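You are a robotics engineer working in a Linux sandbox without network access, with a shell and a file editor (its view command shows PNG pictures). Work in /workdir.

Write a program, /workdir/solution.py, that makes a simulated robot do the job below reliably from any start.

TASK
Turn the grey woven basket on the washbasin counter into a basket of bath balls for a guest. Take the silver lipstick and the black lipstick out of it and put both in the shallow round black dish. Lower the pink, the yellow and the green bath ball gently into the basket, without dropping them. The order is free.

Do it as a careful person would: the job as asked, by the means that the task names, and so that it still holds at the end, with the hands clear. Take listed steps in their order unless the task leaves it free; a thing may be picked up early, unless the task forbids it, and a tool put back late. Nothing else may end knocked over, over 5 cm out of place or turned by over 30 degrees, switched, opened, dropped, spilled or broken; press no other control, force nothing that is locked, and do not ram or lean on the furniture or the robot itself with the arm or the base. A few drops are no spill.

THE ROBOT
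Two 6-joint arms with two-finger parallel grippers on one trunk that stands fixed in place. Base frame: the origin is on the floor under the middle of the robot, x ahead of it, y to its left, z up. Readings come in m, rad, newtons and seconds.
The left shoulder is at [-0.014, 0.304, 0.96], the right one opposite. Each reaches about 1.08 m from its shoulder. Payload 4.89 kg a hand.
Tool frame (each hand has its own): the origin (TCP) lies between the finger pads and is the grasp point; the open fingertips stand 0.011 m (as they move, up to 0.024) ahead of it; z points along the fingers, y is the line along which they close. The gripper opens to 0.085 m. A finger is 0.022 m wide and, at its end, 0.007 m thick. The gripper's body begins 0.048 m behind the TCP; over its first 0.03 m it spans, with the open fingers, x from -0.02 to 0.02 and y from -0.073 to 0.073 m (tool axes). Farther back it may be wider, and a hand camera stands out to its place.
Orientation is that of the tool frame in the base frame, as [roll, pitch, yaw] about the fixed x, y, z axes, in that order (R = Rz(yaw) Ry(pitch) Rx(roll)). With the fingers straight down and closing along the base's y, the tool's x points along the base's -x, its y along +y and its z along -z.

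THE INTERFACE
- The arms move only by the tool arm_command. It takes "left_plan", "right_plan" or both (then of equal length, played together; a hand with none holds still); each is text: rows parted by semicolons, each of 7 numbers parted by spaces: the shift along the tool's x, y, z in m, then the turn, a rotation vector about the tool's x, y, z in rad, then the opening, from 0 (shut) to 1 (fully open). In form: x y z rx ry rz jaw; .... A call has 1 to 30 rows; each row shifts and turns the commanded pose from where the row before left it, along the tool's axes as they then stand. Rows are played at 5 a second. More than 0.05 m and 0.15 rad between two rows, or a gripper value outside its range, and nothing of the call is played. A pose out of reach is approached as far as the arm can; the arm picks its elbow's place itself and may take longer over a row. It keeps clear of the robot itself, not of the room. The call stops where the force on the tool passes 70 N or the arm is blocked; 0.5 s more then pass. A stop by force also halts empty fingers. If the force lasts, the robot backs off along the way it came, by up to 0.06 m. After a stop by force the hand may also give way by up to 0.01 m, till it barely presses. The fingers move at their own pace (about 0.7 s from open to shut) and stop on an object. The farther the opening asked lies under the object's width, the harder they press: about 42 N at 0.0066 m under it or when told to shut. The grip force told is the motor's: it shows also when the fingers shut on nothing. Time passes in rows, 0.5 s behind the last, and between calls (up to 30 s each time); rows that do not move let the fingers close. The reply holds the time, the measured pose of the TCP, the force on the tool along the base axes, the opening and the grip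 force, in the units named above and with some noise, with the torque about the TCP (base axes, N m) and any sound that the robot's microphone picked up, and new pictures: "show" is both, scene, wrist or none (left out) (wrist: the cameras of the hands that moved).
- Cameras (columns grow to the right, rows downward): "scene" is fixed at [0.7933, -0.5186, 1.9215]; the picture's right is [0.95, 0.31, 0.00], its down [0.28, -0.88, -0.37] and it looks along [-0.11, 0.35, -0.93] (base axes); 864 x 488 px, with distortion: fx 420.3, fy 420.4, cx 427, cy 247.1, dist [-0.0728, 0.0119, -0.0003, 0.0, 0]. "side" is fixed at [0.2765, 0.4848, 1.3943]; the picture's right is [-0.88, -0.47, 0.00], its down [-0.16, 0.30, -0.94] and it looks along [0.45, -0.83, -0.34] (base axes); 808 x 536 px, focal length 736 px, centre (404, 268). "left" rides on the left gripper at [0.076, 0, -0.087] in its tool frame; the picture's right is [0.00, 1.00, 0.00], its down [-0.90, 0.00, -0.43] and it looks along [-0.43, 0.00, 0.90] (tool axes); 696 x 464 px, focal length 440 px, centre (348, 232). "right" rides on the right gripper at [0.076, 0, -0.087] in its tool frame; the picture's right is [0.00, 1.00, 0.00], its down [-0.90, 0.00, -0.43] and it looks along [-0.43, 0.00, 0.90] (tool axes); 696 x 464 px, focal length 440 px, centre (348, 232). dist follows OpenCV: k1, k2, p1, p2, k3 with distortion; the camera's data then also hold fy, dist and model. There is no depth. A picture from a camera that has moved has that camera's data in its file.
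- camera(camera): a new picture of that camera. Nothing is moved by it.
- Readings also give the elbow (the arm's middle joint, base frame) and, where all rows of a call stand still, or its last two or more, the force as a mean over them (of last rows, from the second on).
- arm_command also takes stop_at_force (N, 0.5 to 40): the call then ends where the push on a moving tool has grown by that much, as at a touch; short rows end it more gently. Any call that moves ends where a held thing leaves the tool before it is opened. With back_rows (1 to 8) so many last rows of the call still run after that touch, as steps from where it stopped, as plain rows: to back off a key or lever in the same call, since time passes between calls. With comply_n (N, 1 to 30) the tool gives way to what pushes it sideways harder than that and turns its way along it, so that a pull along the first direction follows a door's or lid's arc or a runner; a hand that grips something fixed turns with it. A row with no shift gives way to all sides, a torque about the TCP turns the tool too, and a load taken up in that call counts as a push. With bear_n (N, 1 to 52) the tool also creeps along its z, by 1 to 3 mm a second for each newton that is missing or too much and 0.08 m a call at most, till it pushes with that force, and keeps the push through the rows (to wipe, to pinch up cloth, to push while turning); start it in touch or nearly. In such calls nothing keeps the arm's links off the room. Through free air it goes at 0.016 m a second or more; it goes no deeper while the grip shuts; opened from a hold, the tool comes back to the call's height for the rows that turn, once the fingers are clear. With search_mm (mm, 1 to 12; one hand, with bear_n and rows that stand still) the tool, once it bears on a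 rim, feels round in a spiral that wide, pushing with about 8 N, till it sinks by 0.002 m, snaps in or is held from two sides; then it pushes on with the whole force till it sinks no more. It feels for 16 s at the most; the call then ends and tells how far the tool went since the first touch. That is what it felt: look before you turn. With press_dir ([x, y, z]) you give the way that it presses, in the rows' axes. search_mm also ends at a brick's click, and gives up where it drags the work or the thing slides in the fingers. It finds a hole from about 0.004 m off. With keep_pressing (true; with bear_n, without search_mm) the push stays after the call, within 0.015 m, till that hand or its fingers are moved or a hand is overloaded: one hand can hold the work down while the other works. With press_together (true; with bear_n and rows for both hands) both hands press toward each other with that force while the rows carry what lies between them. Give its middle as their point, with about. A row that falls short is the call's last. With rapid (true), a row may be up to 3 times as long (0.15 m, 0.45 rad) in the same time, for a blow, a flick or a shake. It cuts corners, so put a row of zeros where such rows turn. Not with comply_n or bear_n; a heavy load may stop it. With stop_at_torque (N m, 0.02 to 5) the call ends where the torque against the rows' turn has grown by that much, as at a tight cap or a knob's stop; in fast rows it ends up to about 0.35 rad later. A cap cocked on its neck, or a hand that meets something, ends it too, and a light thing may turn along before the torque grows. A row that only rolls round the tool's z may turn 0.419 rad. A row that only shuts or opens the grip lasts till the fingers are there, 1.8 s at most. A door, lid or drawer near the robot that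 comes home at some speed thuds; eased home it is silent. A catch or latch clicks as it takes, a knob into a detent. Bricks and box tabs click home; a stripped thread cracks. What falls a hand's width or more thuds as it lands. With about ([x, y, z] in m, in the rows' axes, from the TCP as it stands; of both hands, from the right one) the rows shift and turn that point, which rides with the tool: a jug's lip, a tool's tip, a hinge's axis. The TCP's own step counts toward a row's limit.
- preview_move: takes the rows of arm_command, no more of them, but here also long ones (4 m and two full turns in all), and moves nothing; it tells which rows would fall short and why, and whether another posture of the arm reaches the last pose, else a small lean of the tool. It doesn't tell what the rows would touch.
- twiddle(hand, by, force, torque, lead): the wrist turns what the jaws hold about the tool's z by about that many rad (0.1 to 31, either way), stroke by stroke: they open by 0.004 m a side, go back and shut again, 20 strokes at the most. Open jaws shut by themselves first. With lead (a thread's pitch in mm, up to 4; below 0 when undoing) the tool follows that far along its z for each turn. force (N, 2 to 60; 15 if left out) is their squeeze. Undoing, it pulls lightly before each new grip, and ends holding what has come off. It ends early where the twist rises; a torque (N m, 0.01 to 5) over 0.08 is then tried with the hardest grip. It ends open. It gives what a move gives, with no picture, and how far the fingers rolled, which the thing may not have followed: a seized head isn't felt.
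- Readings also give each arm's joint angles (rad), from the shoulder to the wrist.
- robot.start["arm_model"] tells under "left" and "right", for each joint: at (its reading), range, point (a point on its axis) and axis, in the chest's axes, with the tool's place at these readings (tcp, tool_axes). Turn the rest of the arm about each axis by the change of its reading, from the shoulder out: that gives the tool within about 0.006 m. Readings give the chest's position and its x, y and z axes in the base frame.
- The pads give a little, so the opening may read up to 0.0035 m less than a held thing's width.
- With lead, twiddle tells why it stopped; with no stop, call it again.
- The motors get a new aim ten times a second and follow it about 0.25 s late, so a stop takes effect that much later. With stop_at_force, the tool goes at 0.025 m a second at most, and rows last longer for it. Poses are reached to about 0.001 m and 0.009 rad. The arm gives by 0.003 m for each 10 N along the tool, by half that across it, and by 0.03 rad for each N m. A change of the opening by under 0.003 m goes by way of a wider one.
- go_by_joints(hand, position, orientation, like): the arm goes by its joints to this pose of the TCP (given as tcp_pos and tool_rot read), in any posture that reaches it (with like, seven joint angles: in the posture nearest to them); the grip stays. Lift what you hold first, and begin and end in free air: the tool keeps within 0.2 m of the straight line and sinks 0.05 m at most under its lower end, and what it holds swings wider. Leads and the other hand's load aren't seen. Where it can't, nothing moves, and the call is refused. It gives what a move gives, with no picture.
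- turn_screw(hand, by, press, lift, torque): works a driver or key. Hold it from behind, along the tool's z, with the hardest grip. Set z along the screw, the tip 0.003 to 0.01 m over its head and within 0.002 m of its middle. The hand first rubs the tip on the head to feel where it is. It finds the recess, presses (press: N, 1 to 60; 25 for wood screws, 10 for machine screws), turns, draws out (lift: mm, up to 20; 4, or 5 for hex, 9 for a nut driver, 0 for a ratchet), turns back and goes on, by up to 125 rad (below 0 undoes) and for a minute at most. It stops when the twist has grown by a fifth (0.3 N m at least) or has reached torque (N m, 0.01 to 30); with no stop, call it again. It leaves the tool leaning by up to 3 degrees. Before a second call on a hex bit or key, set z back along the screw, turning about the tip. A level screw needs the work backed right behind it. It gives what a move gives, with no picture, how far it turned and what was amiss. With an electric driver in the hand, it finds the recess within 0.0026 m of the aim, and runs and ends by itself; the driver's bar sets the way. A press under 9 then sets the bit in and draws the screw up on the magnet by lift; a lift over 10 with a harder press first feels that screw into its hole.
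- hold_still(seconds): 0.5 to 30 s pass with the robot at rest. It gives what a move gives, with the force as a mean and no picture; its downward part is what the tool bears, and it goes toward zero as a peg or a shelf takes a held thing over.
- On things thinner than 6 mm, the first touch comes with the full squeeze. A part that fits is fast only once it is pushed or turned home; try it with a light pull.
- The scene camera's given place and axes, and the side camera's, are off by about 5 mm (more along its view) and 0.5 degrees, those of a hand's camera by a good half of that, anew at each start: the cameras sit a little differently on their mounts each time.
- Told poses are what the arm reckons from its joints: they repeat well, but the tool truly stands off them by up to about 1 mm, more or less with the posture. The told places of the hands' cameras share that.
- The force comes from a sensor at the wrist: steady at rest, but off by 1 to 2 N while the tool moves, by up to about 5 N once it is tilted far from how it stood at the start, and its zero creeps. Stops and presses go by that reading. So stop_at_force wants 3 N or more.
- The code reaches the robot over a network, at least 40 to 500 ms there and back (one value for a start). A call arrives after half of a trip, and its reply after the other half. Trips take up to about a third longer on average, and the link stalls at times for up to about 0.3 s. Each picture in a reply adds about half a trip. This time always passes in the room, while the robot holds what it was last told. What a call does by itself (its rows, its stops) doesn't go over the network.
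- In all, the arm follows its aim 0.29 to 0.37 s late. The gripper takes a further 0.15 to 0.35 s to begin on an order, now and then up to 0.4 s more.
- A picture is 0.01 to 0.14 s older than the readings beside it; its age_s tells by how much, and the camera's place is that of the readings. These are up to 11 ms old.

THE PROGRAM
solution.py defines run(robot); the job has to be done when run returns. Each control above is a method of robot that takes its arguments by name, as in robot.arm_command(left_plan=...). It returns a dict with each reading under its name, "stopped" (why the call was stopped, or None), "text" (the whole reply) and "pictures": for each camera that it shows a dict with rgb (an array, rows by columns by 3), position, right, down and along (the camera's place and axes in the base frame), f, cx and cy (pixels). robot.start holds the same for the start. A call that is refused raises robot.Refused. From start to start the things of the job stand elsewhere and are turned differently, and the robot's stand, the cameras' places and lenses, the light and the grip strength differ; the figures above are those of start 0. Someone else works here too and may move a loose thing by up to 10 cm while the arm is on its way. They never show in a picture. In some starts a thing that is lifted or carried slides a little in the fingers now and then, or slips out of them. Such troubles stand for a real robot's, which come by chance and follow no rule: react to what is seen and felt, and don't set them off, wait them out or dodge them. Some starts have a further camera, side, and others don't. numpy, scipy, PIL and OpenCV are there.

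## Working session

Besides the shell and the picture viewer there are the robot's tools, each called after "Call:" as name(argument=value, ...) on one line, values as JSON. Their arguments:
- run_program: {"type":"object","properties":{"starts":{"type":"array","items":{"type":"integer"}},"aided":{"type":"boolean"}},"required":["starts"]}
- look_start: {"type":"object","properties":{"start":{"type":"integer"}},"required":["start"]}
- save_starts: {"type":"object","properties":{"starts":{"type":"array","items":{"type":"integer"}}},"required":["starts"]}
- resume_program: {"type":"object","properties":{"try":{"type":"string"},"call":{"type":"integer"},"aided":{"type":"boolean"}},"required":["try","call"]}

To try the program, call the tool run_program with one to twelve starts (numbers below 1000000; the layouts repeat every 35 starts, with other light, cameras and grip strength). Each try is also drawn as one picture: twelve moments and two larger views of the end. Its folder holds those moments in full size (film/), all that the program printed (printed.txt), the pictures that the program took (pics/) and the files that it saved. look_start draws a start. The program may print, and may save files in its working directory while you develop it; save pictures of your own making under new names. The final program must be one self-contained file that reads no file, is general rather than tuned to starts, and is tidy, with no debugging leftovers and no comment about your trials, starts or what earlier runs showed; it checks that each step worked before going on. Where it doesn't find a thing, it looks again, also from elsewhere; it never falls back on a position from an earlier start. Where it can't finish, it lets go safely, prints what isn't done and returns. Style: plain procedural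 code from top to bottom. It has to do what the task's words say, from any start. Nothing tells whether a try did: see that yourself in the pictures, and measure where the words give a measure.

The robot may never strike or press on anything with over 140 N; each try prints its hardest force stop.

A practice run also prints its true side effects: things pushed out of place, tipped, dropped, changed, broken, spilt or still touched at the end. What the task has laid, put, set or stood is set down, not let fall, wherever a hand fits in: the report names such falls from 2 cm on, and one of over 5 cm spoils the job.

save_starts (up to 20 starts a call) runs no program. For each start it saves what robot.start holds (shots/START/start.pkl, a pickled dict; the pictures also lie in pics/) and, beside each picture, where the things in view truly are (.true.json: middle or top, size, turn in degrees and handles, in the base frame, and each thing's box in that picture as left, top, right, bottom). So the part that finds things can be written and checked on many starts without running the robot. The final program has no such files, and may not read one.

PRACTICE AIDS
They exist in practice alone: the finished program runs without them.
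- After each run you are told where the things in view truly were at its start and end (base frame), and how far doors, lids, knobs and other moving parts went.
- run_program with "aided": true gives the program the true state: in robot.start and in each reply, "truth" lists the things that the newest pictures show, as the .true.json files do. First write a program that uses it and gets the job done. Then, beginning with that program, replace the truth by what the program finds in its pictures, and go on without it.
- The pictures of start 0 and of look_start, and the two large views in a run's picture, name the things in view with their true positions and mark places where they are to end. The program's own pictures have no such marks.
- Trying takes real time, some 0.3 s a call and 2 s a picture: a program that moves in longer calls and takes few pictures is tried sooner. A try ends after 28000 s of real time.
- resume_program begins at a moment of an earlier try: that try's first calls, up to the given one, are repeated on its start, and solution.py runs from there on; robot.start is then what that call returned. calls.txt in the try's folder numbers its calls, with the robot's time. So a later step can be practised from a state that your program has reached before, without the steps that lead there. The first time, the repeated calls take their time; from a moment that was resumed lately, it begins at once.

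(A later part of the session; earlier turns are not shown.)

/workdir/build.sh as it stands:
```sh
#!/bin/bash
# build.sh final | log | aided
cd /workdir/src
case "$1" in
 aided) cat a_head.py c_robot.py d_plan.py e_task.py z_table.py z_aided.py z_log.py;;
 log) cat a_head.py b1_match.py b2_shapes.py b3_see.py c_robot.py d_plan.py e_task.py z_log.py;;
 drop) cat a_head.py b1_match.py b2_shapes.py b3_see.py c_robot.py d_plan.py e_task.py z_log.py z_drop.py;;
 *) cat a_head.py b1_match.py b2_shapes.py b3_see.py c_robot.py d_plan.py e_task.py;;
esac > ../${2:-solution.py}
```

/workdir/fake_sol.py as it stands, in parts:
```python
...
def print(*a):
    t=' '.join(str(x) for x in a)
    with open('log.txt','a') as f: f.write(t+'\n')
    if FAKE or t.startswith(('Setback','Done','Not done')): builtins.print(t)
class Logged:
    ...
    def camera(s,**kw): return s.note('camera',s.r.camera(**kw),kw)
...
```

Call:
run_program(starts=[7000,7001,7002,7004,7005,7006,7007,7008,7009,7011,7012,7013])

```text
start 7000: the program ran to its end; ended at 276 s after 140 calls; force stops 0; side effects: none; picture: runs/033_start7000/film.png
truly, at the start (base frame, m): lipstick middle [0.829, -0.336, 0.887], turned -125.0 degrees; ring dish middle [0.92, -0.437, 0.912], turned -135.0 degrees; lipstick middle [0.776, -0.327, 0.887], turned -125.0 degrees; bath fizzer middle [0.815, -0.167, 0.874], turned -134.0 degrees; woven basket middle [0.82, -0.311, 0.894], turned -135.0 degrees; bath fizzer middle [0.65, -0.204, 0.874], turned -65.0 degrees; bath fizzer middle [0.707, -0.276, 0.874], turned -38.0 degrees; basin tap lever middle [0.707, -0.698, 0.953], turned to -0.0 degrees (shut 0.0, open 25.0); basin tap heat collar middle [0.72, -0.711, 0.936], turned to 0.0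 degrees (shut 45.0, open -45.0)
truly, at the end (base frame, m): lipstick middle [0.901, -0.439, 0.888], turned -125.0 degrees; ring dish middle [0.92, -0.437, 0.912], turned -135.0 degrees; lipstick middle [0.933, -0.418, 0.888], turned 0.0 degrees; bath fizzer middle [0.853, -0.319, 0.878], turned -59.0 degrees; woven basket middle [0.822, -0.313, 0.894], turned -136.0 degrees; bath fizzer middle [0.83, -0.271, 0.878], turned 5.0 degrees; bath fizzer middle [0.784, -0.319, 0.878], turned -49.0 degrees; basin tap lever middle [0.707, -0.698, 0.953], turned to -0.0 degrees (shut 0.0, open 25.0); basin tap heat collar middle [0.72, -0.711, 0.936], turned to 0.0 degrees (shut 45.0, open -45.0)
truly, parts that move: basin tap lever turns from 0 (shut) to 25 (open) degrees: -0 at the start, -0 to -0 on the way, -0 at the end; basin tap heat collar turns from 45 (shut) to -45 (open) degrees: 0 at the start, 0 to 0 on the way, 0 at the end; spray trigger turns from 0 (shut) to 22 (open) degrees: -0 at the start, -0 to -0 on the way, -0 at the end; soap dispenser pump slides from 0 (shut) to 14 (open) mm: -0 at the start, -0 to -0 on the way, -0 at the end
Done: the lipsticks are in the dish, the balls in the basket.

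start 7001: the program ran to its end; ended at 288 s after 150 calls; force stops 0; side effects: none; picture: runs/033_start7001/film.png
truly, at the start (base frame, m): lipstick middle [0.808, -0.322, 0.887], turned -112.0 degrees; ring dish middle [0.92, -0.437, 0.912], turned -135.0 degrees; bath fizzer middle [0.745, -0.102, 0.874], turned -93.0 degrees; woven basket middle [0.794, -0.299, 0.894], turned -122.0 degrees; bath fizzer middle [0.694, -0.165, 0.874], turned -135.0 degrees; bath fizzer middle [0.686, -0.247, 0.874], turned -135.0 degrees; basin tap lever middle [0.707, -0.698, 0.953], turned to -0.0 degrees (shut 0.0, open 25.0)
truly, at the end (base frame, m): lipstick middle [0.921, -0.417, 0.888], turned -109.0 degrees; ring dish middle [0.92, -0.437, 0.912], turned -135.0 degrees; lipstick middle [0.902, -0.448, 0.888], turned -82.0 degrees; bath fizzer middle [0.815, -0.294, 0.878], turned -32.0 degrees; woven basket middle [0.789, -0.301, 0.894], turned -120.0 degrees; bath fizzer middle [0.795, -0.34, 0.878], turned -119.0 degrees; bath fizzer middle [0.751, -0.316, 0.878], turned -44.0 degrees; basin tap lever middle [0.707, -0.698, 0.953], turned to -0.0 degrees (shut 0.0, open 25.0)
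truly, parts that move: basin tap lever turns from 0 (shut) to 25 (open) degrees: -0 at the start, -0 to -0 on the way, -0 at the end; spray trigger turns from 0 (shut) to 22 (open) degrees: -0 at the start, -0 to -0 on the way, -0 at the end; soap dispenser pump slides from 0 (shut) to 14 (open) mm: -0 at the start, -0 to -0 on the way, -0 at the end
Done: the lipsticks are in the dish, the balls in the basket.

start 7002: the program ran to its end; ended at 287 s after 133 calls; force stops 0; side effects: none; picture: runs/033_start7002/film.png
truly, at the start (base frame, m): lipstick middle [0.817, -0.306, 0.887], turned -27.0 degrees; ring dish middle [0.92, -0.437, 0.912], turned -135.0 degrees; lipstick middle [0.815, -0.359, 0.887], turned -27.0 degrees; bath fizzer middle [0.81, -0.15, 0.874], turned -140.0 degrees; woven basket middle [0.793, -0.318, 0.894], turned -37.0 degrees; bath fizzer middle [0.883, -0.244, 0.874], turned 61.0 degrees; bath fizzer middle [0.66, -0.252, 0.874], turned -175.0 degrees; basin tap lever middle [0.707, -0.698, 0.953], turned to -0.0 degrees (shut 0.0, open 25.0); basin tap heat collar middle [0.72, -0.711, 0.936], turned to 0.0 degrees (shut 45.0, open -45.0)
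truly, at the end (base frame, m): lipstick middle [0.9, -0.438, 0.888], turned -126.0 degrees; ring dish middle [0.92, -0.437, 0.912], turned -135.0 degrees; lipstick middle [0.932, -0.42, 0.888], turned 1.0 degrees; bath fizzer middle [0.8, -0.293, 0.887], turned -118.0 degrees; woven basket middle [0.794, -0.319, 0.894], turned -37.0 degrees; bath fizzer middle [0.804, -0.347, 0.878], turned 24.0 degrees; bath fizzer middle [0.751, -0.319, 0.878], turned -166.0 degrees; basin tap lever middle [0.707, -0.698, 0.953], turned to -0.0 degrees (shut 0.0, open 25.0); basin tap heat collar middle [0.72, -0.711, 0.936], turned to 0.0 degrees (shut 45.0, open -45.0)
truly, parts that move: basin tap lever turns from 0 (shut) to 25 (open) degrees: -0 at the start, -0 to -0 on the way, -0 at the end; basin tap heat collar turns from 45 (shut) to -45 (open) degrees: 0 at the start, 0 to 0 on the way, 0 at the end; spray trigger turns from 0 (shut) to 22 (open) degrees: -0 at the start, -0 to -0 on the way, -0 at the end; soap dispenser pump slides from 0 (shut) to 14 (open) mm: -0 at the start, -0 to -0 on the way, -0 at the end
Done: the lipsticks are in the dish, the balls in the basket.

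start 7004: the program ran to its end; ended at 319 s after 156 calls; force stops 0; side effects: none; picture: runs/033_start7004/film.png
truly, at the start (base frame, m): lipstick middle [0.811, -0.245, 0.887], turned 150.0 degrees; ring dish middle [0.92, -0.437, 0.912], turned -135.0 degrees; bath fizzer middle [0.759, -0.111, 0.874], turned 97.0 degrees; woven basket middle [0.836, -0.235, 0.894], turned 140.0 degrees; bath fizzer middle [0.727, -0.185, 0.874], turned -45.0 degrees; bath fizzer middle [0.67, -0.235, 0.874], turned -51.0 degrees; room spray bottle middle [0.839, -0.086, 1.179], turned 155.0 degrees; spray trigger middle [0.851, -0.061, 1.238], turned to -0.0 degrees (shut 0.0, open 22.0)
truly, at the end (base frame, m): lipstick middle [0.901, -0.438, 0.888], turned 57.0 degrees; ring dish middle [0.92, -0.437, 0.912], turned -135.0 degrees; lipstick middle [0.94, -0.429, 0.888], turned 26.0 degrees; bath fizzer middle [0.85, -0.258, 0.878], turned -36.0 degrees; woven basket middle [0.835, -0.235, 0.894], turned 140.0 degrees; bath fizzer middle [0.842, -0.208, 0.878], turned 5.0 degrees; bath fizzer middle [0.796, -0.235, 0.878], turned -30.0 degrees; room spray bottle middle [0.839, -0.086, 1.179], turned 155.0 degrees; spray trigger middle [0.851, -0.061, 1.238], turned to -0.0 degrees (shut 0.0, open 22.0)
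truly, parts that move: spray trigger turns from 0 (shut) to 22 (open) degrees: -0 at the start, -0 to -0 on the way, -0 at the end; soap dispenser pump slides from 0 (shut) to 14 (open) mm: -0 at the start, -0 to -0 on the way, -0 at the end; first aid tin lid turns from 0 (shut) to 100 (open) degrees: -0 at the start, -0 to -0 on the way, -0 at the end
Done: the lipsticks are in the dish, the balls in the basket.

start 7005: the program ran to its end; ended at 251 s after 131 calls; force stops 0; side effects: none; picture: runs/033_start7005/film.png
truly, at the start (base frame, m): lipstick middle [0.854, -0.324, 0.887], turned -5.0 degrees; ring dish middle [0.956, -0.473, 0.912], turned -135.0 degrees; lipstick middle [0.872, -0.375, 0.887], turned -5.0 degrees; bath fizzer middle [0.862, -0.201, 0.874], turned -51.0 degrees; woven basket middle [0.837, -0.344, 0.894], turned -15.0 degrees; bath fizzer middle [0.75, -0.212, 0.874], turned -135.0 degrees; bath fizzer middle [0.704, -0.271, 0.874], turned 3.0 degrees; basin tap lever middle [0.742, -0.733, 0.953], turned to -0.0 degrees (shut 0.0, open 25.0); basin tap heat collar middle [0.755, -0.747, 0.936], turned to 0.0 degrees (shut 45.0, open -45.0)
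truly, at the end (base frame, m): lipstick middle [0.936, -0.473, 0.888], turned -136.0 degrees; ring dish middle [0.956, -0.473, 0.912], turned -135.0 degrees; lipstick middle [0.973, -0.449, 0.888], turned -1.0 degrees; bath fizzer middle [0.86, -0.326, 0.887], turned -38.0 degrees; woven basket middle [0.837, -0.349, 0.894], turned -16.0 degrees; bath fizzer middle [0.814, -0.357, 0.878], turned -84.0 degrees; bath fizzer middle [0.862, -0.382, 0.878], turned 39.0 degrees; basin tap lever middle [0.742, -0.733, 0.953], turned to -0.0 degrees (shut 0.0, open 25.0); basin tap heat collar middle [0.755, -0.747, 0.936], turned to 0.0 degrees (shut 45.0, open -45.0)
truly, parts that move: basin tap lever turns from 0 (shut) to 25 (open) degrees: -0 at the start, -0 to -0 on the way, -0 at the end; basin tap heat collar turns from 45 (shut) to -45 (open) degrees: 0 at the start, 0 to 0 on the way, 0 at the end; soap dispenser pump slides from 0 (shut) to 14 (open) mm: -0 at the start, -0 to -0 on the way, -0 at the end
Done: the lipsticks are in the dish, the balls in the basket.

start 7006: the program ran to its end; ended at 292 s after 146 calls; force stops 0; side effects: none; picture: runs/033_start7006/film.png
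truly, at the start (base frame, m): lipstick middle [0.827, -0.267, 0.887], turned -35.0 degrees; ring dish middle [0.92, -0.437, 0.912], turned -135.0 degrees; bath fizzer middle [0.749, -0.112, 0.874], turned 125.0 degrees; woven basket middle [0.802, -0.276, 0.894], turned -45.0 degrees; bath fizzer middle [0.685, -0.152, 0.874], turned 135.0 degrees; bath fizzer middle [0.651, -0.248, 0.874], turned 78.0 degrees
truly, at the end (base frame, m): lipstick middle [0.931, -0.421, 0.888], turned -112.0 degrees; ring dish middle [0.92, -0.437, 0.912], turned -135.0 degrees; lipstick middle [0.894, -0.429, 0.888], turned -10.0 degrees; bath fizzer middle [0.803, -0.249, 0.878], turned 159.0 degrees; woven basket middle [0.798, -0.275, 0.894], turned -45.0 degrees; bath fizzer middle [0.803, -0.303, 0.878], turned 32.0 degrees; bath fizzer middle [0.756, -0.269, 0.878], turned -173.0 degrees
truly, parts that move: spray trigger turns from 0 (shut) to 22 (open) degrees: -0 at the start, -0 to -0 on the way, -0 at the end; soap dispenser pump slides from 0 (shut) to 14 (open) mm: -0 at the start, -0 to -0 on the way, -0 at the end; first aid tin lid turns from 0 (shut) to 100 (open) degrees: -0 at the start, -0 to -0 on the way, -0 at the end
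Setback: the grip missed
Done: the lipsticks are in the dish, the balls in the basket.

start 7007: the program ran to its end; ended at 291 s after 132 calls; force stops 0; side effects: none; picture: runs/033_start7007/film.png
truly, at the start (base frame, m): lipstick middle [0.439, -0.831, 0.887], turned -81.0 degrees; ring dish middle [0.391, -0.96, 0.912], turned 180.0 degrees; lipstick middle [0.395, -0.86, 0.887], turned -81.0 degrees; bath fizzer middle [0.499, -0.597, 0.874], turned -100.0 degrees; woven basket middle [0.416, -0.818, 0.894], turned -91.0 degrees; bath fizzer middle [0.43, -0.63, 0.874], turned 180.0 degrees; bath fizzer middle [0.333, -0.605, 0.874], turned -136.0 degrees; room spray bottle middle [0.583, -0.654, 1.179], turned 110.0 degrees; spray trigger middle [0.608, -0.645, 1.238], turned to -0.0 degrees (shut 0.0, open 22.0); scent refill box middle [0.578, -0.715, 1.169], turned -174.0 degrees
truly, at the end (base frame, m): lipstick middle [0.409, -0.95, 0.888], turned -157.0 degrees; ring dish middle [0.391, -0.96, 0.912], turned 180.0 degrees; lipstick middle [0.369, -0.961, 0.888], turned -121.0 degrees; bath fizzer middle [0.394, -0.843, 0.878], turned -98.0 degrees; woven basket middle [0.419, -0.827, 0.894], turned -92.0 degrees; bath fizzer middle [0.435, -0.804, 0.878], turned 161.0 degrees; bath fizzer middle [0.443, -0.86, 0.878], turned -51.0 degrees; room spray bottle middle [0.583, -0.654, 1.179], turned 110.0 degrees; spray trigger middle [0.608, -0.645, 1.238], turned to -0.0 degrees (shut 0.0, open 22.0); scent refill box middle [0.578, -0.715, 1.169], turned -174.0 degrees
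truly, parts that move: spray trigger turns from 0 (shut) to 22 (open) degrees: -0 at the start, -0 to -0 on the way, -0 at the end; soap dispenser pump slides from 0 (shut) to 14 (open) mm: -0 at the start, -0 to -0 on the way, -0 at the end
Done: the lipsticks are in the dish, the balls in the basket.

start 7008: the program ran to its end; ended at 271 s after 131 calls; force stops 0; side effects: none; picture: runs/033_start7008/film.png
truly, at the start (base frame, m): lipstick middle [0.829, -0.336, 0.887], turned -125.0 degrees; ring dish middle [0.92, -0.437, 0.912], turned -135.0 degrees; lipstick middle [0.776, -0.327, 0.887], turned -125.0 degrees; bath fizzer middle [0.742, -0.104, 0.874], turned 47.0 degrees; woven basket middle [0.82, -0.311, 0.894], turned -135.0 degrees; bath fizzer middle [0.736, -0.201, 0.874], turned -44.0 degrees; bath fizzer middle [0.69, -0.264, 0.874], turned 67.0 degrees; room spray bottle middle [0.839, -0.086, 1.179], turned 155.0 degrees; spray trigger middle [0.851, -0.061, 1.238], turned to -0.0 degrees (shut 0.0, open 22.0); scent refill box middle [0.879, -0.132, 1.169], turned -129.0 degrees
truly, at the end (base frame, m): lipstick middle [0.927, -0.419, 0.888], turned -127.0 degrees; ring dish middle [0.92, -0.437, 0.912], turned -135.0 degrees; lipstick middle [0.901, -0.449, 0.888], turned -80.0 degrees; bath fizzer middle [0.821, -0.337, 0.878], turned -65.0 degrees; woven basket middle [0.817, -0.31, 0.894], turned -136.0 degrees; bath fizzer middle [0.774, -0.316, 0.878], turned -51.0 degrees; bath fizzer middle [0.821, -0.284, 0.878], turned 101.0 degrees; room spray bottle middle [0.839, -0.086, 1.179], turned 155.0 degrees; spray trigger middle [0.851, -0.061, 1.238], turned to -0.0 degrees (shut 0.0, open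 22.0); scent refill box middle [0.879, -0.132, 1.169], turned -129.0 degrees
truly, parts that move: spray trigger turns from 0 (shut) to 22 (open) degrees: -0 at the start, -0 to -0 on the way, -0 at the end; soap dispenser pump slides from 0 (shut) to 14 (open) mm: -0 at the start, -0 to -0 on the way, -0 at the end
Done: the lipsticks are in the dish, the balls in the basket.

start 7009: the program ran to its end; ended at 271 s after 138 calls; force stops 0; side effects: none; picture: runs/033_start7009/film.png
truly, at the start (base frame, m): lipstick middle [0.847, -0.328, 0.887], turned -35.0 degrees; ring dish middle [0.92, -0.437, 0.912], turned -135.0 degrees; lipstick middle [0.837, -0.38, 0.887], turned -35.0 degrees; bath fizzer middle [0.805, -0.155, 0.874], turned -129.0 degrees; woven basket middle [0.822, -0.336, 0.894], turned -45.0 degrees; bath fizzer middle [0.714, -0.177, 0.874], turned -135.0 degrees; bath fizzer middle [0.665, -0.225, 0.874], turned -132.0 degrees
truly, at the end (base frame, m): lipstick middle [0.921, -0.418, 0.888], turned -105.0 degrees; ring dish middle [0.92, -0.437, 0.912], turned -135.0 degrees; lipstick middle [0.902, -0.449, 0.888], turned -70.0 degrees; bath fizzer middle [0.829, -0.308, 0.887], turned -106.0 degrees; woven basket middle [0.819, -0.338, 0.894], turned -45.0 degrees; bath fizzer middle [0.782, -0.337, 0.878], turned 173.0 degrees; bath fizzer middle [0.826, -0.366, 0.878], turned 174.0 degrees
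truly, parts that move: spray trigger turns from 0 (shut) to 22 (open) degrees: -0 at the start, -0 to -0 on the way, -0 at the end; soap dispenser pump slides from 0 (shut) to 14 (open) mm: -0 at the start, -0 to -0 on the way, -0 at the end
Setback: the grip missed
Done: the lipsticks are in the dish, the balls in the basket.

start 7011: the program ran to its end; ended at 276 s after 127 calls; force stops 0; side effects: fizzer was dropped, not set down; picture: runs/033_start7011/film.png
truly, at the start (base frame, m): lipstick middle [0.808, -0.287, 0.887], turned 39.0 degrees; ring dish middle [0.92, -0.437, 0.912], turned -135.0 degrees; lipstick middle [0.855, -0.311, 0.887], turned 39.0 degrees; bath fizzer middle [0.742, -0.105, 0.874], turned 143.0 degrees; woven basket middle [0.809, -0.314, 0.894], turned 29.0 degrees; bath fizzer middle [0.683, -0.158, 0.874], turned -147.0 degrees; bath fizzer middle [0.665, -0.262, 0.874], turned -125.0 degrees; basin tap lever middle [0.707, -0.698, 0.953], turned to -0.0 degrees (shut 0.0, open 25.0); basin tap heat collar middle [0.72, -0.711, 0.936], turned to 0.0 degrees (shut 45.0, open -45.0); soap dispenser pump middle [0.907, -0.566, 1.029], slid to -0.0 (shut 0.0, open 0.014); lipstick cap middle [0.808, -0.287, 0.904], turned 39.0 degrees; worn soap middle [0.782, -0.619, 0.883], turned -123.0 degrees; lipstick cap middle [0.855, -0.311, 0.904], turned 39.0 degrees
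truly, at the end (base frame, m): lipstick middle [0.903, -0.439, 0.888], turned -118.0 degrees; ring dish middle [0.92, -0.437, 0.912], turned -135.0 degrees; lipstick middle [0.944, -0.419, 0.888], turned -1.0 degrees; bath fizzer middle [0.809, -0.293, 0.878], turned 48.0 degrees; woven basket middle [0.81, -0.312, 0.894], turned 30.0 degrees; bath fizzer middle [0.799, -0.337, 0.878], turned -172.0 degrees; bath fizzer middle [0.852, -0.316, 0.878], turned -151.0 degrees; basin tap lever middle [0.707, -0.698, 0.953], turned to -0.0 degrees (shut 0.0, open 25.0); basin tap heat collar middle [0.72, -0.711, 0.936], turned to 0.0 degrees (shut 45.0, open -45.0); soap dispenser pump middle [0.907, -0.566, 1.029], slid to -0.0 (shut 0.0, open 0.014); worn soap middle [0.782, -0.619, 0.883], turned -123.0 degrees
truly, parts that move: basin tap lever turns from 0 (shut) to 25 (open) degrees: -0 at the start, -0 to -0 on the way, -0 at the end; basin tap heat collar turns from 45 (shut) to -45 (open) degrees: 0 at the start, 0 to 0 on the way, 0 at the end; soap dispenser pump slides from 0 (shut) to 14 (open) mm: -0 at the start, -0 to -0 on the way, -0 at the end; spray trigger turns from 0 (shut) to 22 (open) degrees: -0 at the start, -0 to -0 on the way, -0 at the end; first aid tin lid turns from 0 (shut) to 100 (open) degrees: -0 at the start, -0 to -0 on the way, -0 at the end
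Setback: the ball could not be lowered nearer than 67 mm to the basket's floor
Done: the lipsticks are in the dish, the balls in the basket.

start 7012: the program ran to its end; ended at 313 s after 133 calls; force stops 0; side effects: none; picture: runs/033_start7012/film.png
truly, at the start (base frame, m): lipstick middle [0.806, -0.282, 0.887], turned 51.0 degrees; ring dish middle [0.92, -0.437, 0.912], turned -135.0 degrees; lipstick middle [0.858, -0.295, 0.887], turned 51.0 degrees; bath fizzer middle [0.808, -0.158, 0.874], turned 111.0 degrees; woven basket middle [0.813, -0.308, 0.894], turned 41.0 degrees; bath fizzer middle [0.714, -0.177, 0.874], turned -135.0 degrees; bath fizzer middle [0.702, -0.272, 0.874], turned 75.0 degrees; basin tap lever middle [0.707, -0.698, 0.953], turned to -0.0 degrees (shut 0.0, open 25.0); basin tap heat collar middle [0.72, -0.711, 0.936], turned to 0.0 degrees (shut 45.0, open -45.0)
truly, at the end (base frame, m): lipstick middle [0.931, -0.421, 0.888], turned -113.0 degrees; ring dish middle [0.92, -0.437, 0.912], turned -135.0 degrees; lipstick middle [0.894, -0.428, 0.888], turned -6.0 degrees; bath fizzer middle [0.816, -0.331, 0.878], turned -22.0 degrees; woven basket middle [0.812, -0.308, 0.894], turned 41.0 degrees; bath fizzer middle [0.77, -0.31, 0.878], turned -151.0 degrees; bath fizzer middle [0.818, -0.28, 0.878], turned 75.0 degrees; basin tap lever middle [0.707, -0.698, 0.953], turned to -0.0 degrees (shut 0.0, open 25.0); basin tap heat collar middle [0.72, -0.711, 0.936], turned to 0.0 degrees (shut 45.0, open -45.0)
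truly, parts that move: basin tap lever turns from 0 (shut) to 25 (open) degrees: -0 at the start, -0 to -0 on the way, -0 at the end; basin tap heat collar turns from 45 (shut) to -45 (open) degrees: 0 at the start, 0 to 0 on the way, 0 at the end; spray trigger turns from 0 (shut) to 22 (open) degrees: -0 at the start, -0 to -0 on the way, -0 at the end; soap dispenser pump slides from 0 (shut) to 14 (open) mm: -0 at the start, -0 to -0 on the way, -0 at the end
Done: the lipsticks are in the dish, the balls in the basket.

start 7013: the program ran to its end; ended at 324 s after 143 calls; force stops 0; side effects: none; picture: runs/033_start7013/film.png
truly, at the start (base frame, m): ring dish middle [0.896, -0.467, 0.912], turned 118.0 degrees; bath fizzer middle [0.778, -0.212, 0.874], turned -135.0 degrees; woven basket middle [0.801, -0.343, 0.894], turned -139.0 degrees; bath fizzer middle [0.714, -0.247, 0.874], turned -135.0 degrees; bath fizzer middle [0.659, -0.297, 0.874], turned -56.0 degrees
truly, at the end (base frame, m): lipstick middle [0.879, -0.477, 0.888], turned 166.0 degrees; ring dish middle [0.896, -0.467, 0.912], turned 118.0 degrees; lipstick middle [0.905, -0.452, 0.888], turned -167.0 degrees; bath fizzer middle [0.801, -0.315, 0.878], turned 171.0 degrees; woven basket middle [0.811, -0.339, 0.894], turned -140.0 degrees; bath fizzer middle [0.805, -0.372, 0.878], turned 62.0 degrees; bath fizzer middle [0.85, -0.335, 0.878], turned -69.0 degrees
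truly, parts that move: spray trigger turns from 0 (shut) to 22 (open) degrees: -0 at the start, -0 to -0 on the way, -0 at the end; soap dispenser pump slides from 0 (shut) to 14 (open) mm: -0 at the start, -0 to -0 on the way, -0 at the end
Done: the lipsticks are in the dish, the balls in the basket.
```

```bash
cd /workdir; cat pv.py; ls runs/033_start7011/pics | grep png | tr '\n' ' '; echo; cut -c1-230 runs/033_start7011/calls.txt | sed -n '48,130p'
```

```text
"""pv.py RUN scale cols name.. : sheet of a run's own pictures -> v/pv.png"""
import sys,cv2,numpy as np,glob
run,scale,cols=sys.argv[1],float(sys.argv[2]),int(sys.argv[3]); ims=[]
for n in sys.argv[4:]:
    f=sorted(glob.glob(f'runs/{run}/pics/*[tf].png'))[int(n)] if n.startswith('-') else glob.glob(f'runs/{run}/pics/{int(n):03d}_*.png')[0]
    im=cv2.imread(f); im=(255*(im/255)**.75).astype(np.uint8); im=cv2.resize(im,(int(696*scale),int(464*scale)),interpolation=cv2.INTER_AREA); cv2.putText(im,f.split('/')[-1][:-4],(4,16),0,.55,(0,255,255),2); ims.append(im)
while len(ims)%cols: ims.append(0*ims[0])
cv2.imwrite('v/pv.png',np.vstack([np.hstack(ims[i:i+cols]) for i in range(0,len(ims),cols)]))
000_left.png 000_right.png 000_scene.png 000_side.png 001_scene.png 004_right.png 006_right.png 009_right.png 013_right.png 024_right.png 028_right.png 034_right.png 038_right.png 049_right.png 053_right.png 059_right.png 063_right.png 073_right.png 084_right.png 087_right.png 098_right.png 101_right.png 111_right.png 115_right.png 124_right.png 134_right.png 138_right.png 147_right.png 154_right.png 158_right.png 
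48 98.0 s camera
49 100.3 s arm_command
50 104.8 s arm_command
51 106.3 s arm_command
52 108.8 s arm_command
53 110.5 s arm_command
54 112.4 s arm_command
55 114.7 s arm_command
56 114.9 s camera
57 116.7 s arm_command
58 120.7 s arm_command
59 125.3 s arm_command
60 127.2 s arm_command
61 128.9 s arm_command
62 130.4 s arm_command
63 132.3 s arm_command
64 132.5 s camera
65 136.2 s arm_command
66 139.0 s arm_command
67 139.2 s camera
68 141.6 s arm_command
69 145.3 s arm_command
70 146.6 s arm_command
71 150.7 s arm_command
72 151.7 s arm_command
73 153.4 s arm_command
74 154.9 s arm_command
75 157.0 s arm_command
76 157.3 s camera
77 160.6 s arm_command
78 160.8 s camera
79 163.2 s arm_command
80 167.4 s arm_command
81 168.7 s arm_command
82 170.6 s arm_command
83 171.7 s arm_command
84 173.4 s arm_command
85 174.9 s arm_command
86 176.2 s arm_command
87 176.4 s camera
88 182.2 s arm_command
89 184.3 s arm_command
90 184.5 s camera
91 186.7 s arm_command
92 191.4 s arm_command
93 192.7 s arm_command
94 195.2 s arm_command
95 196.9 s arm_command
96 198.8 s arm_command
97 201.5 s arm_command
98 201.7 s camera
99 203.5 s arm_command
100 207.5 s arm_command
101 211.2 s arm_command
102 212.9 s arm_command
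103 214.6 s arm_command
104 216.1 s arm_command
105 221.4 s arm_command
106 221.7 s camera
107 229.6 s arm_command
108 231.2 s arm_command
109 231.4 s camera
110 233.3 s arm_command
111 238.0 s arm_command
112 239.7 s arm_command
113 242.0 s arm_command
114 244.4 s arm_command
115 246.2 s arm_command
116 250.1 s arm_command
117 250.3 s camera
118 252.2 s arm_command
119 255.1 s arm_command
120 256.8 s hold_still
121 258.1 s arm_command
122 260.5 s arm_command
123 260.7 s camera
124 268.1 s arm_command
125 269.8 s arm_command
126 270.1 s camera
127 275.5 s arm_command
```

View /workdir/runs/033_start7011/film.png

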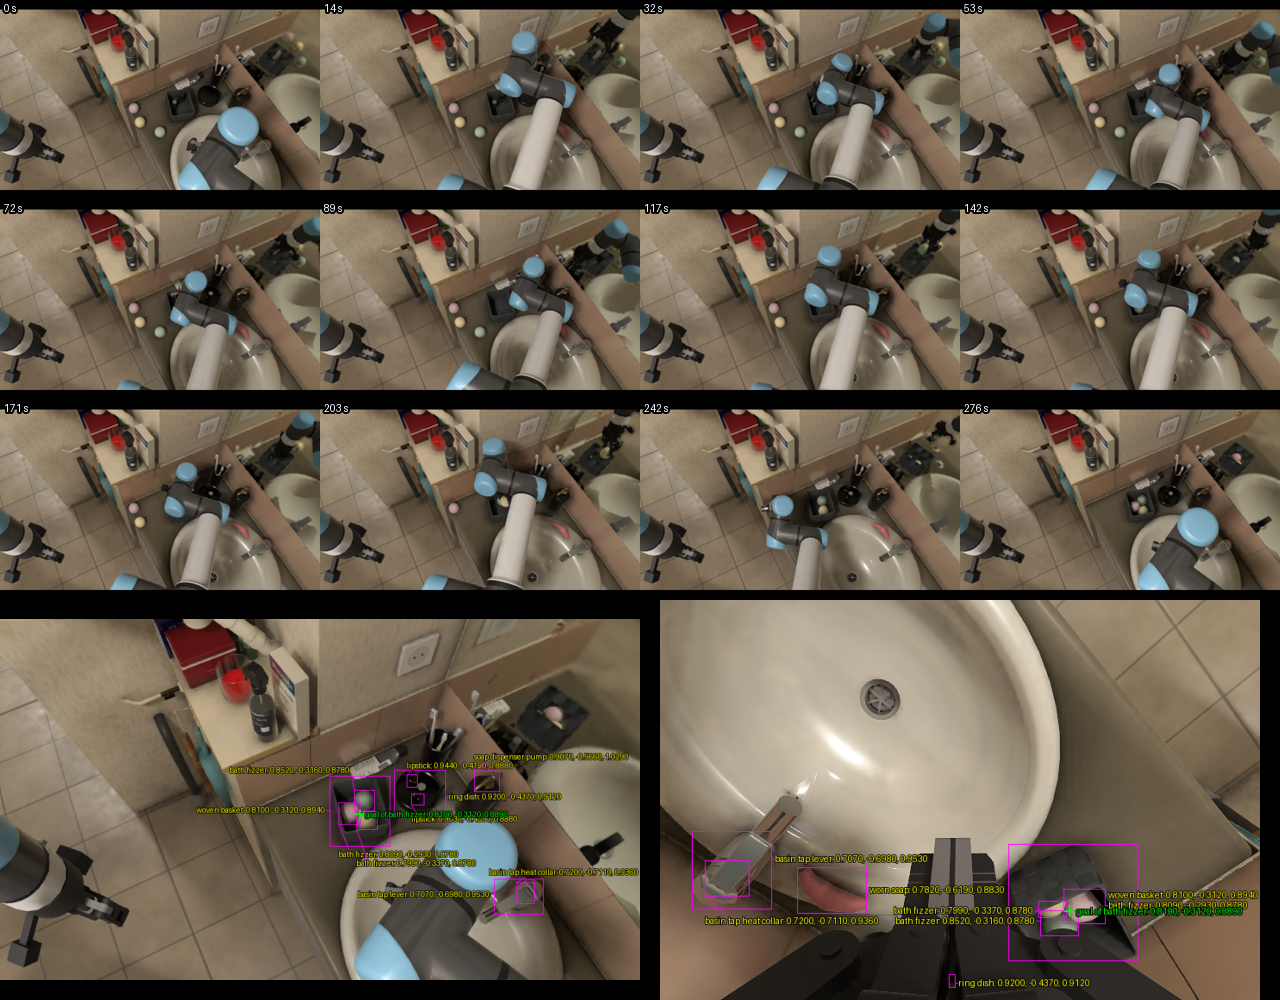

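```bash
cd /workdir && cat > solution.py <<'E'
def run(robot):
    s = robot.start
    print("\n".join(l for l in s["text"].split("\n") if not l.startswith(("left", "chest"))))
    r = robot.camera(camera="right")
    for t in r.get("truth") or []:
        if "fizzer" in t["name"] or "basket" in t["name"]:
            print(t["name"], t["centre"], t.get("yaw"), t.get("tilt"))
E
python pv.py 033_start7011 0.9 2 138 147 154 158
```

```text
(no output)
```

Call:
resume_program(try="033_start7011", call=119, aided=true)

```text
start 7011: the program ran to its end; ended at 256 s after 1 calls; force stops 0; side effects: fizzer was dropped, not set down; picture: runs/034_start7011/film.png
truly, at the start (base frame, m): lipstick middle [0.808, -0.287, 0.887], turned 39.0 degrees; ring dish middle [0.92, -0.437, 0.912], turned -135.0 degrees; lipstick middle [0.855, -0.311, 0.887], turned 39.0 degrees; bath fizzer middle [0.742, -0.105, 0.874], turned 143.0 degrees; woven basket middle [0.809, -0.314, 0.894], turned 29.0 degrees; bath fizzer middle [0.683, -0.158, 0.874], turned -147.0 degrees; bath fizzer middle [0.665, -0.262, 0.874], turned -125.0 degrees; basin tap lever middle [0.707, -0.698, 0.953], turned to -0.0 degrees (shut 0.0, open 25.0); basin tap heat collar middle [0.72, -0.711, 0.936], turned to 0.0 degrees (shut 45.0, open -45.0); soap dispenser pump middle [0.907, -0.566, 1.029], slid to -0.0 (shut 0.0, open 0.014); lipstick cap middle [0.808, -0.287, 0.904], turned 39.0 degrees; worn soap middle [0.782, -0.619, 0.883], turned -123.0 degrees; lipstick cap middle [0.855, -0.311, 0.904], turned 39.0 degrees
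truly, at the end (base frame, m): lipstick middle [0.903, -0.439, 0.888], turned -118.0 degrees; ring dish middle [0.92, -0.437, 0.912], turned -135.0 degrees; lipstick middle [0.944, -0.419, 0.888], turned -1.0 degrees; bath fizzer middle [0.809, -0.293, 0.878], turned 48.0 degrees; woven basket middle [0.81, -0.312, 0.894], turned 30.0 degrees; bath fizzer middle [0.799, -0.337, 0.878], turned -172.0 degrees; bath fizzer middle [0.852, -0.316, 0.878], turned -151.0 degrees; lipstick cap middle [0.903, -0.439, 0.905], turned -118.0 degrees; lipstick cap middle [0.944, -0.419, 0.905], turned -1.0 degrees; squeezed toothpaste tube middle [0.972, -0.319, 0.86], turned -135.0 degrees; toothbrush middle [0.999, -0.451, 0.946], turned -174.0 degrees; squeezed toothpaste tube cap middle [1.021, -0.367, 0.867], turned -135.0 degrees; toothbrush middle [1.033, -0.429, 0.944], turned 43.0 degrees; toothbrush cup middle [1.017, -0.451, 0.908], turned -135.0 degrees; toothbrush middle [1.013, -0.469, 0.946], turned -104.0 degrees; scent refill box middle [0.879, -0.132, 1.169], turned -129.0 degrees
truly, parts that move: basin tap lever turns from 0 (shut) to 25 (open) degrees: -0 at the start, -0 to -0 on the way, -0 at the end; basin tap heat collar turns from 45 (shut) to -45 (open) degrees: 0 at the start, 0 to 0 on the way, 0 at the end; soap dispenser pump slides from 0 (shut) to 14 (open) mm: -0 at the start, -0 to -0 on the way, -0 at the end; spray trigger turns from 0 (shut) to 22 (open) degrees: -0 at the start, -0 to -0 on the way, -0 at the end; first aid tin lid turns from 0 (shut) to 100 (open) degrees: -0 at the start, -0 to -0 on the way, -0 at the end
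clock: 255.1
right_tcp_pos: [0.8135, -0.2915, 0.9595]
right_tool_rot: [2.934, 0.0, 2.082]
right_contact_force: [0.5, 0.4, -0.4]
right_wrist_torque: [-0.06, 0.07, -0.01]
right_opening: 0.0
right_grasp_force: 14.2
right_joint angles: [-0.042, 0.595, 0.0, 1.325, 2.096, 1.463, 1.026]
right_elbow: [0.298, -0.4229, 1.3122]
right joints allow a turn about the tool's z of: [1.92, -4.014]
stopped in row 11 (right hand): the held thing left the tool; the commanded pose is now the measured one
bath fizzer [0.809, -0.293, 0.878] 48.0 88
woven basket [0.81, -0.312, 0.894] 30.0 0
bath fizzer [0.799, -0.337, 0.878] -172.0 0
bath fizzer [0.852, -0.316, 0.878] -151.0 0
```

View /workdir/v/pv.png

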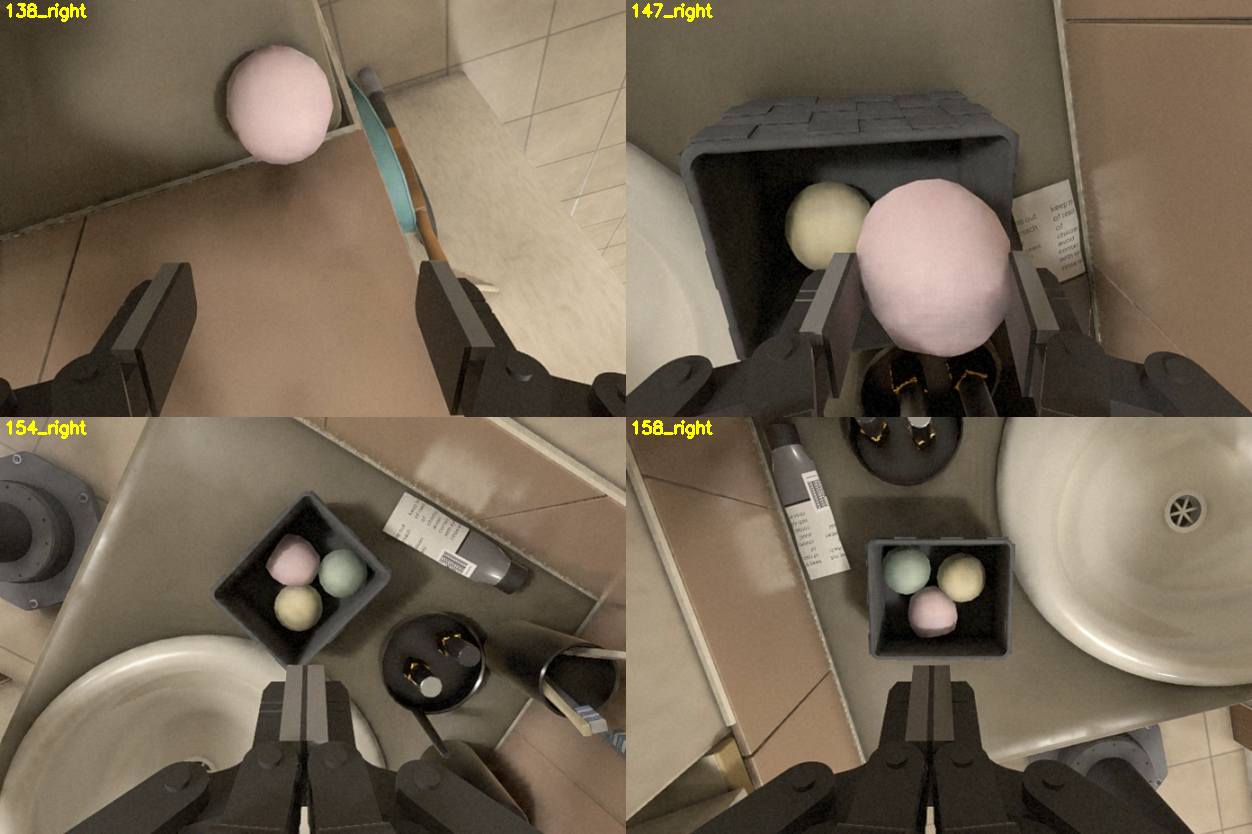

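```bash
cd /workdir && ./build.sh final && md5sum solution.py; grep -l "left the tool" runs/*/log.txt; grep -h -B4 "could not be lowered" runs/0{1,2,3}*/log.txt | cut -c1-200 | head -60
```

```text
a289ea0f1d707f8a01885f1bb7a3f4be  solution.py
#118 t241.0 cpu26 arm r [0.8147, -0.2886, 0.9461] [-174.0, 12.0, -56.0] F [1.2, 0.6, 0.3] w 0.0488 
#119 t242.8 cpu26 arm r [0.8125, -0.2872, 0.9228] [-174.0, 12.0, -56.0] F [0.9, 0.4, -0.4] w 0.0488 
#120 t245.9 cpu26 arm r [0.8126, -0.287, 0.9075] [-174.0, 12.0, -56.0] F [0.2, -0.1, 0.5] w 0.0488 ['stopped in row 8 (right hand): the force on the tool changed by as much as was asked; the commanded
== recover 
Setback: the ball could not be lowered nearer than 17 mm to the basket's floor
--
#129 t272.7 cpu39 arm r [0.8012, -0.3137, 0.9491] [-174.0, -12.0, 151.0] F [0.3, 0.2, -0.7] w 0.0492 
#130 t274.6 cpu39 arm r [0.7974, -0.3095, 0.9249] [-174.0, -12.0, 151.0] F [0.7, 0.3, 0.4] w 0.0492 
#131 t276.9 cpu39 arm r [0.7973, -0.3095, 0.9134] [-174.0, -12.0, 151.0] F [-1.0, 0.4, 0.3] w 0.0492 ['stopped in row 8 (right hand): the force on the tool changed by as much as was asked; the command
== recover 
Setback: the ball could not be lowered nearer than 21 mm to the basket's floor
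--
#135 t320.4 cpu40 arm r [0.3975, -0.8168, 0.949] [-168.0, 0.0, 90.0] F [-0.6, -0.3, 0.3] w 0.0496 
#136 t322.5 cpu40 arm r [0.3974, -0.8215, 0.9252] [-168.0, 0.0, 90.0] F [-0.1, 0.1, 0.1] w 0.0496 
#137 t325.1 cpu40 arm r [0.3972, -0.8216, 0.9129] [-168.0, 0.0, 90.0] F [-1.0, -0.7, 0.6] w 0.0496 ['stopped in row 9 (right hand): the force on the tool changed by as much as was asked; the commanded
== recover 
Setback: the ball could not be lowered nearer than 20 mm to the basket's floor
--
#118 t239.6 cpu28 arm r [0.835, -0.3152, 0.9487] [174.0, 12.0, 151.0] F [-0.1, -0.6, -0.7] w 0.05 
#119 t241.4 cpu28 arm r [0.8395, -0.3186, 0.9255] [174.0, 12.0, 151.0] F [-0.4, -0.3, -0.6] w 0.05 
#120 t243.5 cpu28 arm r [0.8393, -0.3182, 0.9169] [174.0, 12.0, 151.0] F [0.0, -0.8, -0.4] w 0.05 ['stopped in row 7 (right hand): the force on the tool changed by as much as was asked; the commanded 
== recover 
Setback: the ball could not be lowered nearer than 24 mm to the basket's floor
--
#120 t239.8 cpu30 arm r [0.7909, -0.3112, 0.949] [174.0, 12.0, -45.0] F [0.3, 1.0, -0.1] w 0.0498 
#121 t241.5 cpu30 arm r [0.7888, -0.3073, 0.9251] [174.0, 12.0, -45.0] F [-0.3, 0.2, 0.1] w 0.0498 
#122 t243.6 cpu30 arm r [0.7887, -0.307, 0.9153] [174.0, 12.0, -45.0] F [-0.6, 1.1, 0.2] w 0.0498 ['stopped in row 8 (right hand): the force on the tool changed by as much as was asked; the commanded 
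== recover 
Setback: the ball could not be lowered nearer than 23 mm to the basket's floor
--
#253 t507.4 cpu97 arm r [0.6852, 0.2073, 0.9476] [-180.0, 24.0, 157.0] F [0.3, -1.2, -0.9] w 0.0504 
#254 t509.1 cpu97 arm r [0.6891, 0.2065, 0.923] [-180.0, 24.0, 157.0] F [0.6, -1.2, -1.5] w 0.0504 
#255 t511.1 cpu97 arm r [0.6899, 0.2077, 0.915] [-180.0, 24.0, 157.0] F [0.3, -1.0, -1.7] w 0.0504 ['stopped in row 7 (right hand): the force on the tool changed by as much as was asked; the commanded
== recover 
Setback: the ball could not be lowered nearer than 23 mm to the basket's floor
```

```bash
cd /workdir && cat > t_hold.py <<'E'
import glob,re,numpy as np
rows=[]
for f in sorted(glob.glob('runs/*/log.txt')):
    if int(f[5:8])<13 or int(f[5:8]) in (15,16,17): continue
    L=open(f).read().split('\n'); seq=[]; mode=None
    def flush():
        global seq
        if len(seq)>2: rows.append((f[5:-8],seq))
        seq=[]
    for l in L:
        if l.startswith('== pick_up'): flush(); mode=l
        elif l.startswith('== ') and not l.startswith(('== put_','== recover','== survey')): flush(); mode=None
        m=re.search(r'^#(\d+) t([\d.]+).* w ([\d.]+)',l)
        if m and mode:
            w=float(m[3])
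            if ('ball' in mode and .03<w<.0525) or ('stick' in mode and .01<w<.0245): seq.append((int(m[1]),float(m[2]),w*1e3))
            elif seq: flush(); mode=None
    flush()
for kind,test in (('ball',lambda w:w>30),('stick',lambda w:w<30)):
    R=[(r,s) for r,s in rows if test(s[0][2])]
    first=np.array([s[0][2] for r,s in R]); drop=np.array([s[0][2]-min(x[2] for x in s) for r,s in R]); T=np.array([s[-1][1]-s[0][1] for r,s in R])
    print(kind,len(R),'first',np.percentile(first,[0,5,25,50,75,95,100]).round(1),'drop',np.percentile(drop,[50,75,90,95,99,100]).round(1),'held s',np.percentile(T,[5,50,95]).round())
    for r,s in R:
        if s[0][2]-min(x[2] for x in s)>.35: print('  ',r,s[0][0],[round(x[2],1) for x in s])
E
python t_hold.py
```

```text
ball 171 first [47.6 48.  48.8 49.3 49.7 50.4 51.2] drop [0.  0.  0.4 1.4 2.6 2.8] held s [13. 16. 22.]
   013_start28 82 [50.4, 50.4, 50.4, 50.4, 50.4, 50.4, 48.1]
   013_start3 147 [49.2, 47.2, 47.2, 47.2, 47.2, 47.2, 47.2, 47.2]
   013_start33 179 [48.8, 48.8, 48.8, 48.4, 48.4, 48.4, 48.4, 48.4, 48.4]
   013_start4 129 [49.7, 49.7, 49.7, 49.2, 49.2, 49.2, 49.2, 49.2]
   014_start45 129 [50.8, 50.8, 50.8, 50.8, 50.8, 50.3, 50.3, 50.3]
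   014_start48 99 [49.6, 49.6, 49.6, 49.2, 49.2, 49.2, 49.2]
   018_start52 106 [49.7, 49.7, 49.7, 49.2, 49.2, 49.2, 49.2]
   018_start64 97 [48.5, 47.1, 47.1, 47.1, 47.1, 47.1, 47.1]
   021_start89 121 [49.7, 48.2, 48.2, 48.2, 48.2, 48.2, 48.2, 48.2]
   026_start2111 95 [49.0, 49.0, 48.6, 48.6, 48.6, 48.6, 48.6]
   031_start3503 148 [49.2, 49.2, 49.2, 46.4, 46.4, 46.4, 46.4, 46.4]
   031_start3510 127 [49.6, 49.6, 49.6, 49.6, 49.6, 49.1, 49.1, 49.1]
   031_start3533 126 [49.0, 46.8, 46.8, 46.8, 46.8, 46.8, 46.8, 46.8]
   031_start3533 171 [49.0, 48.2, 48.2, 48.2, 48.2, 48.2, 48.2, 48.2, 48.2]
   031_start3563 167 [49.3, 46.7, 46.7, 46.7, 46.7, 46.7, 46.7]
   031_start3598 130 [48.9, 48.9, 48.4, 48.4, 48.4, 48.4, 48.4, 48.4]
   031_start3598 187 [48.9, 46.3, 46.3, 46.3, 46.3, 46.3, 46.3]
   032_start3533 126 [49.0, 46.8, 46.8, 46.8, 46.8, 46.8, 46.8, 46.8]
   032_start3533 158 [49.7, 49.0, 49.0, 49.0, 49.0, 49.0, 49.0]
   032_start3598 168 [51.2, 50.7, 50.7, 50.7, 50.7, 49.9, 49.9, 49.9]
stick 127 first [20.3 20.3 20.7 20.8 20.8 20.9 20.9] drop [0.  0.  0.  0.  0.  0.4] held s [13. 16. 20.]
   032_start3668 62 [20.8, 20.8, 20.4, 20.4, 20.4, 20.4, 20.4]
```

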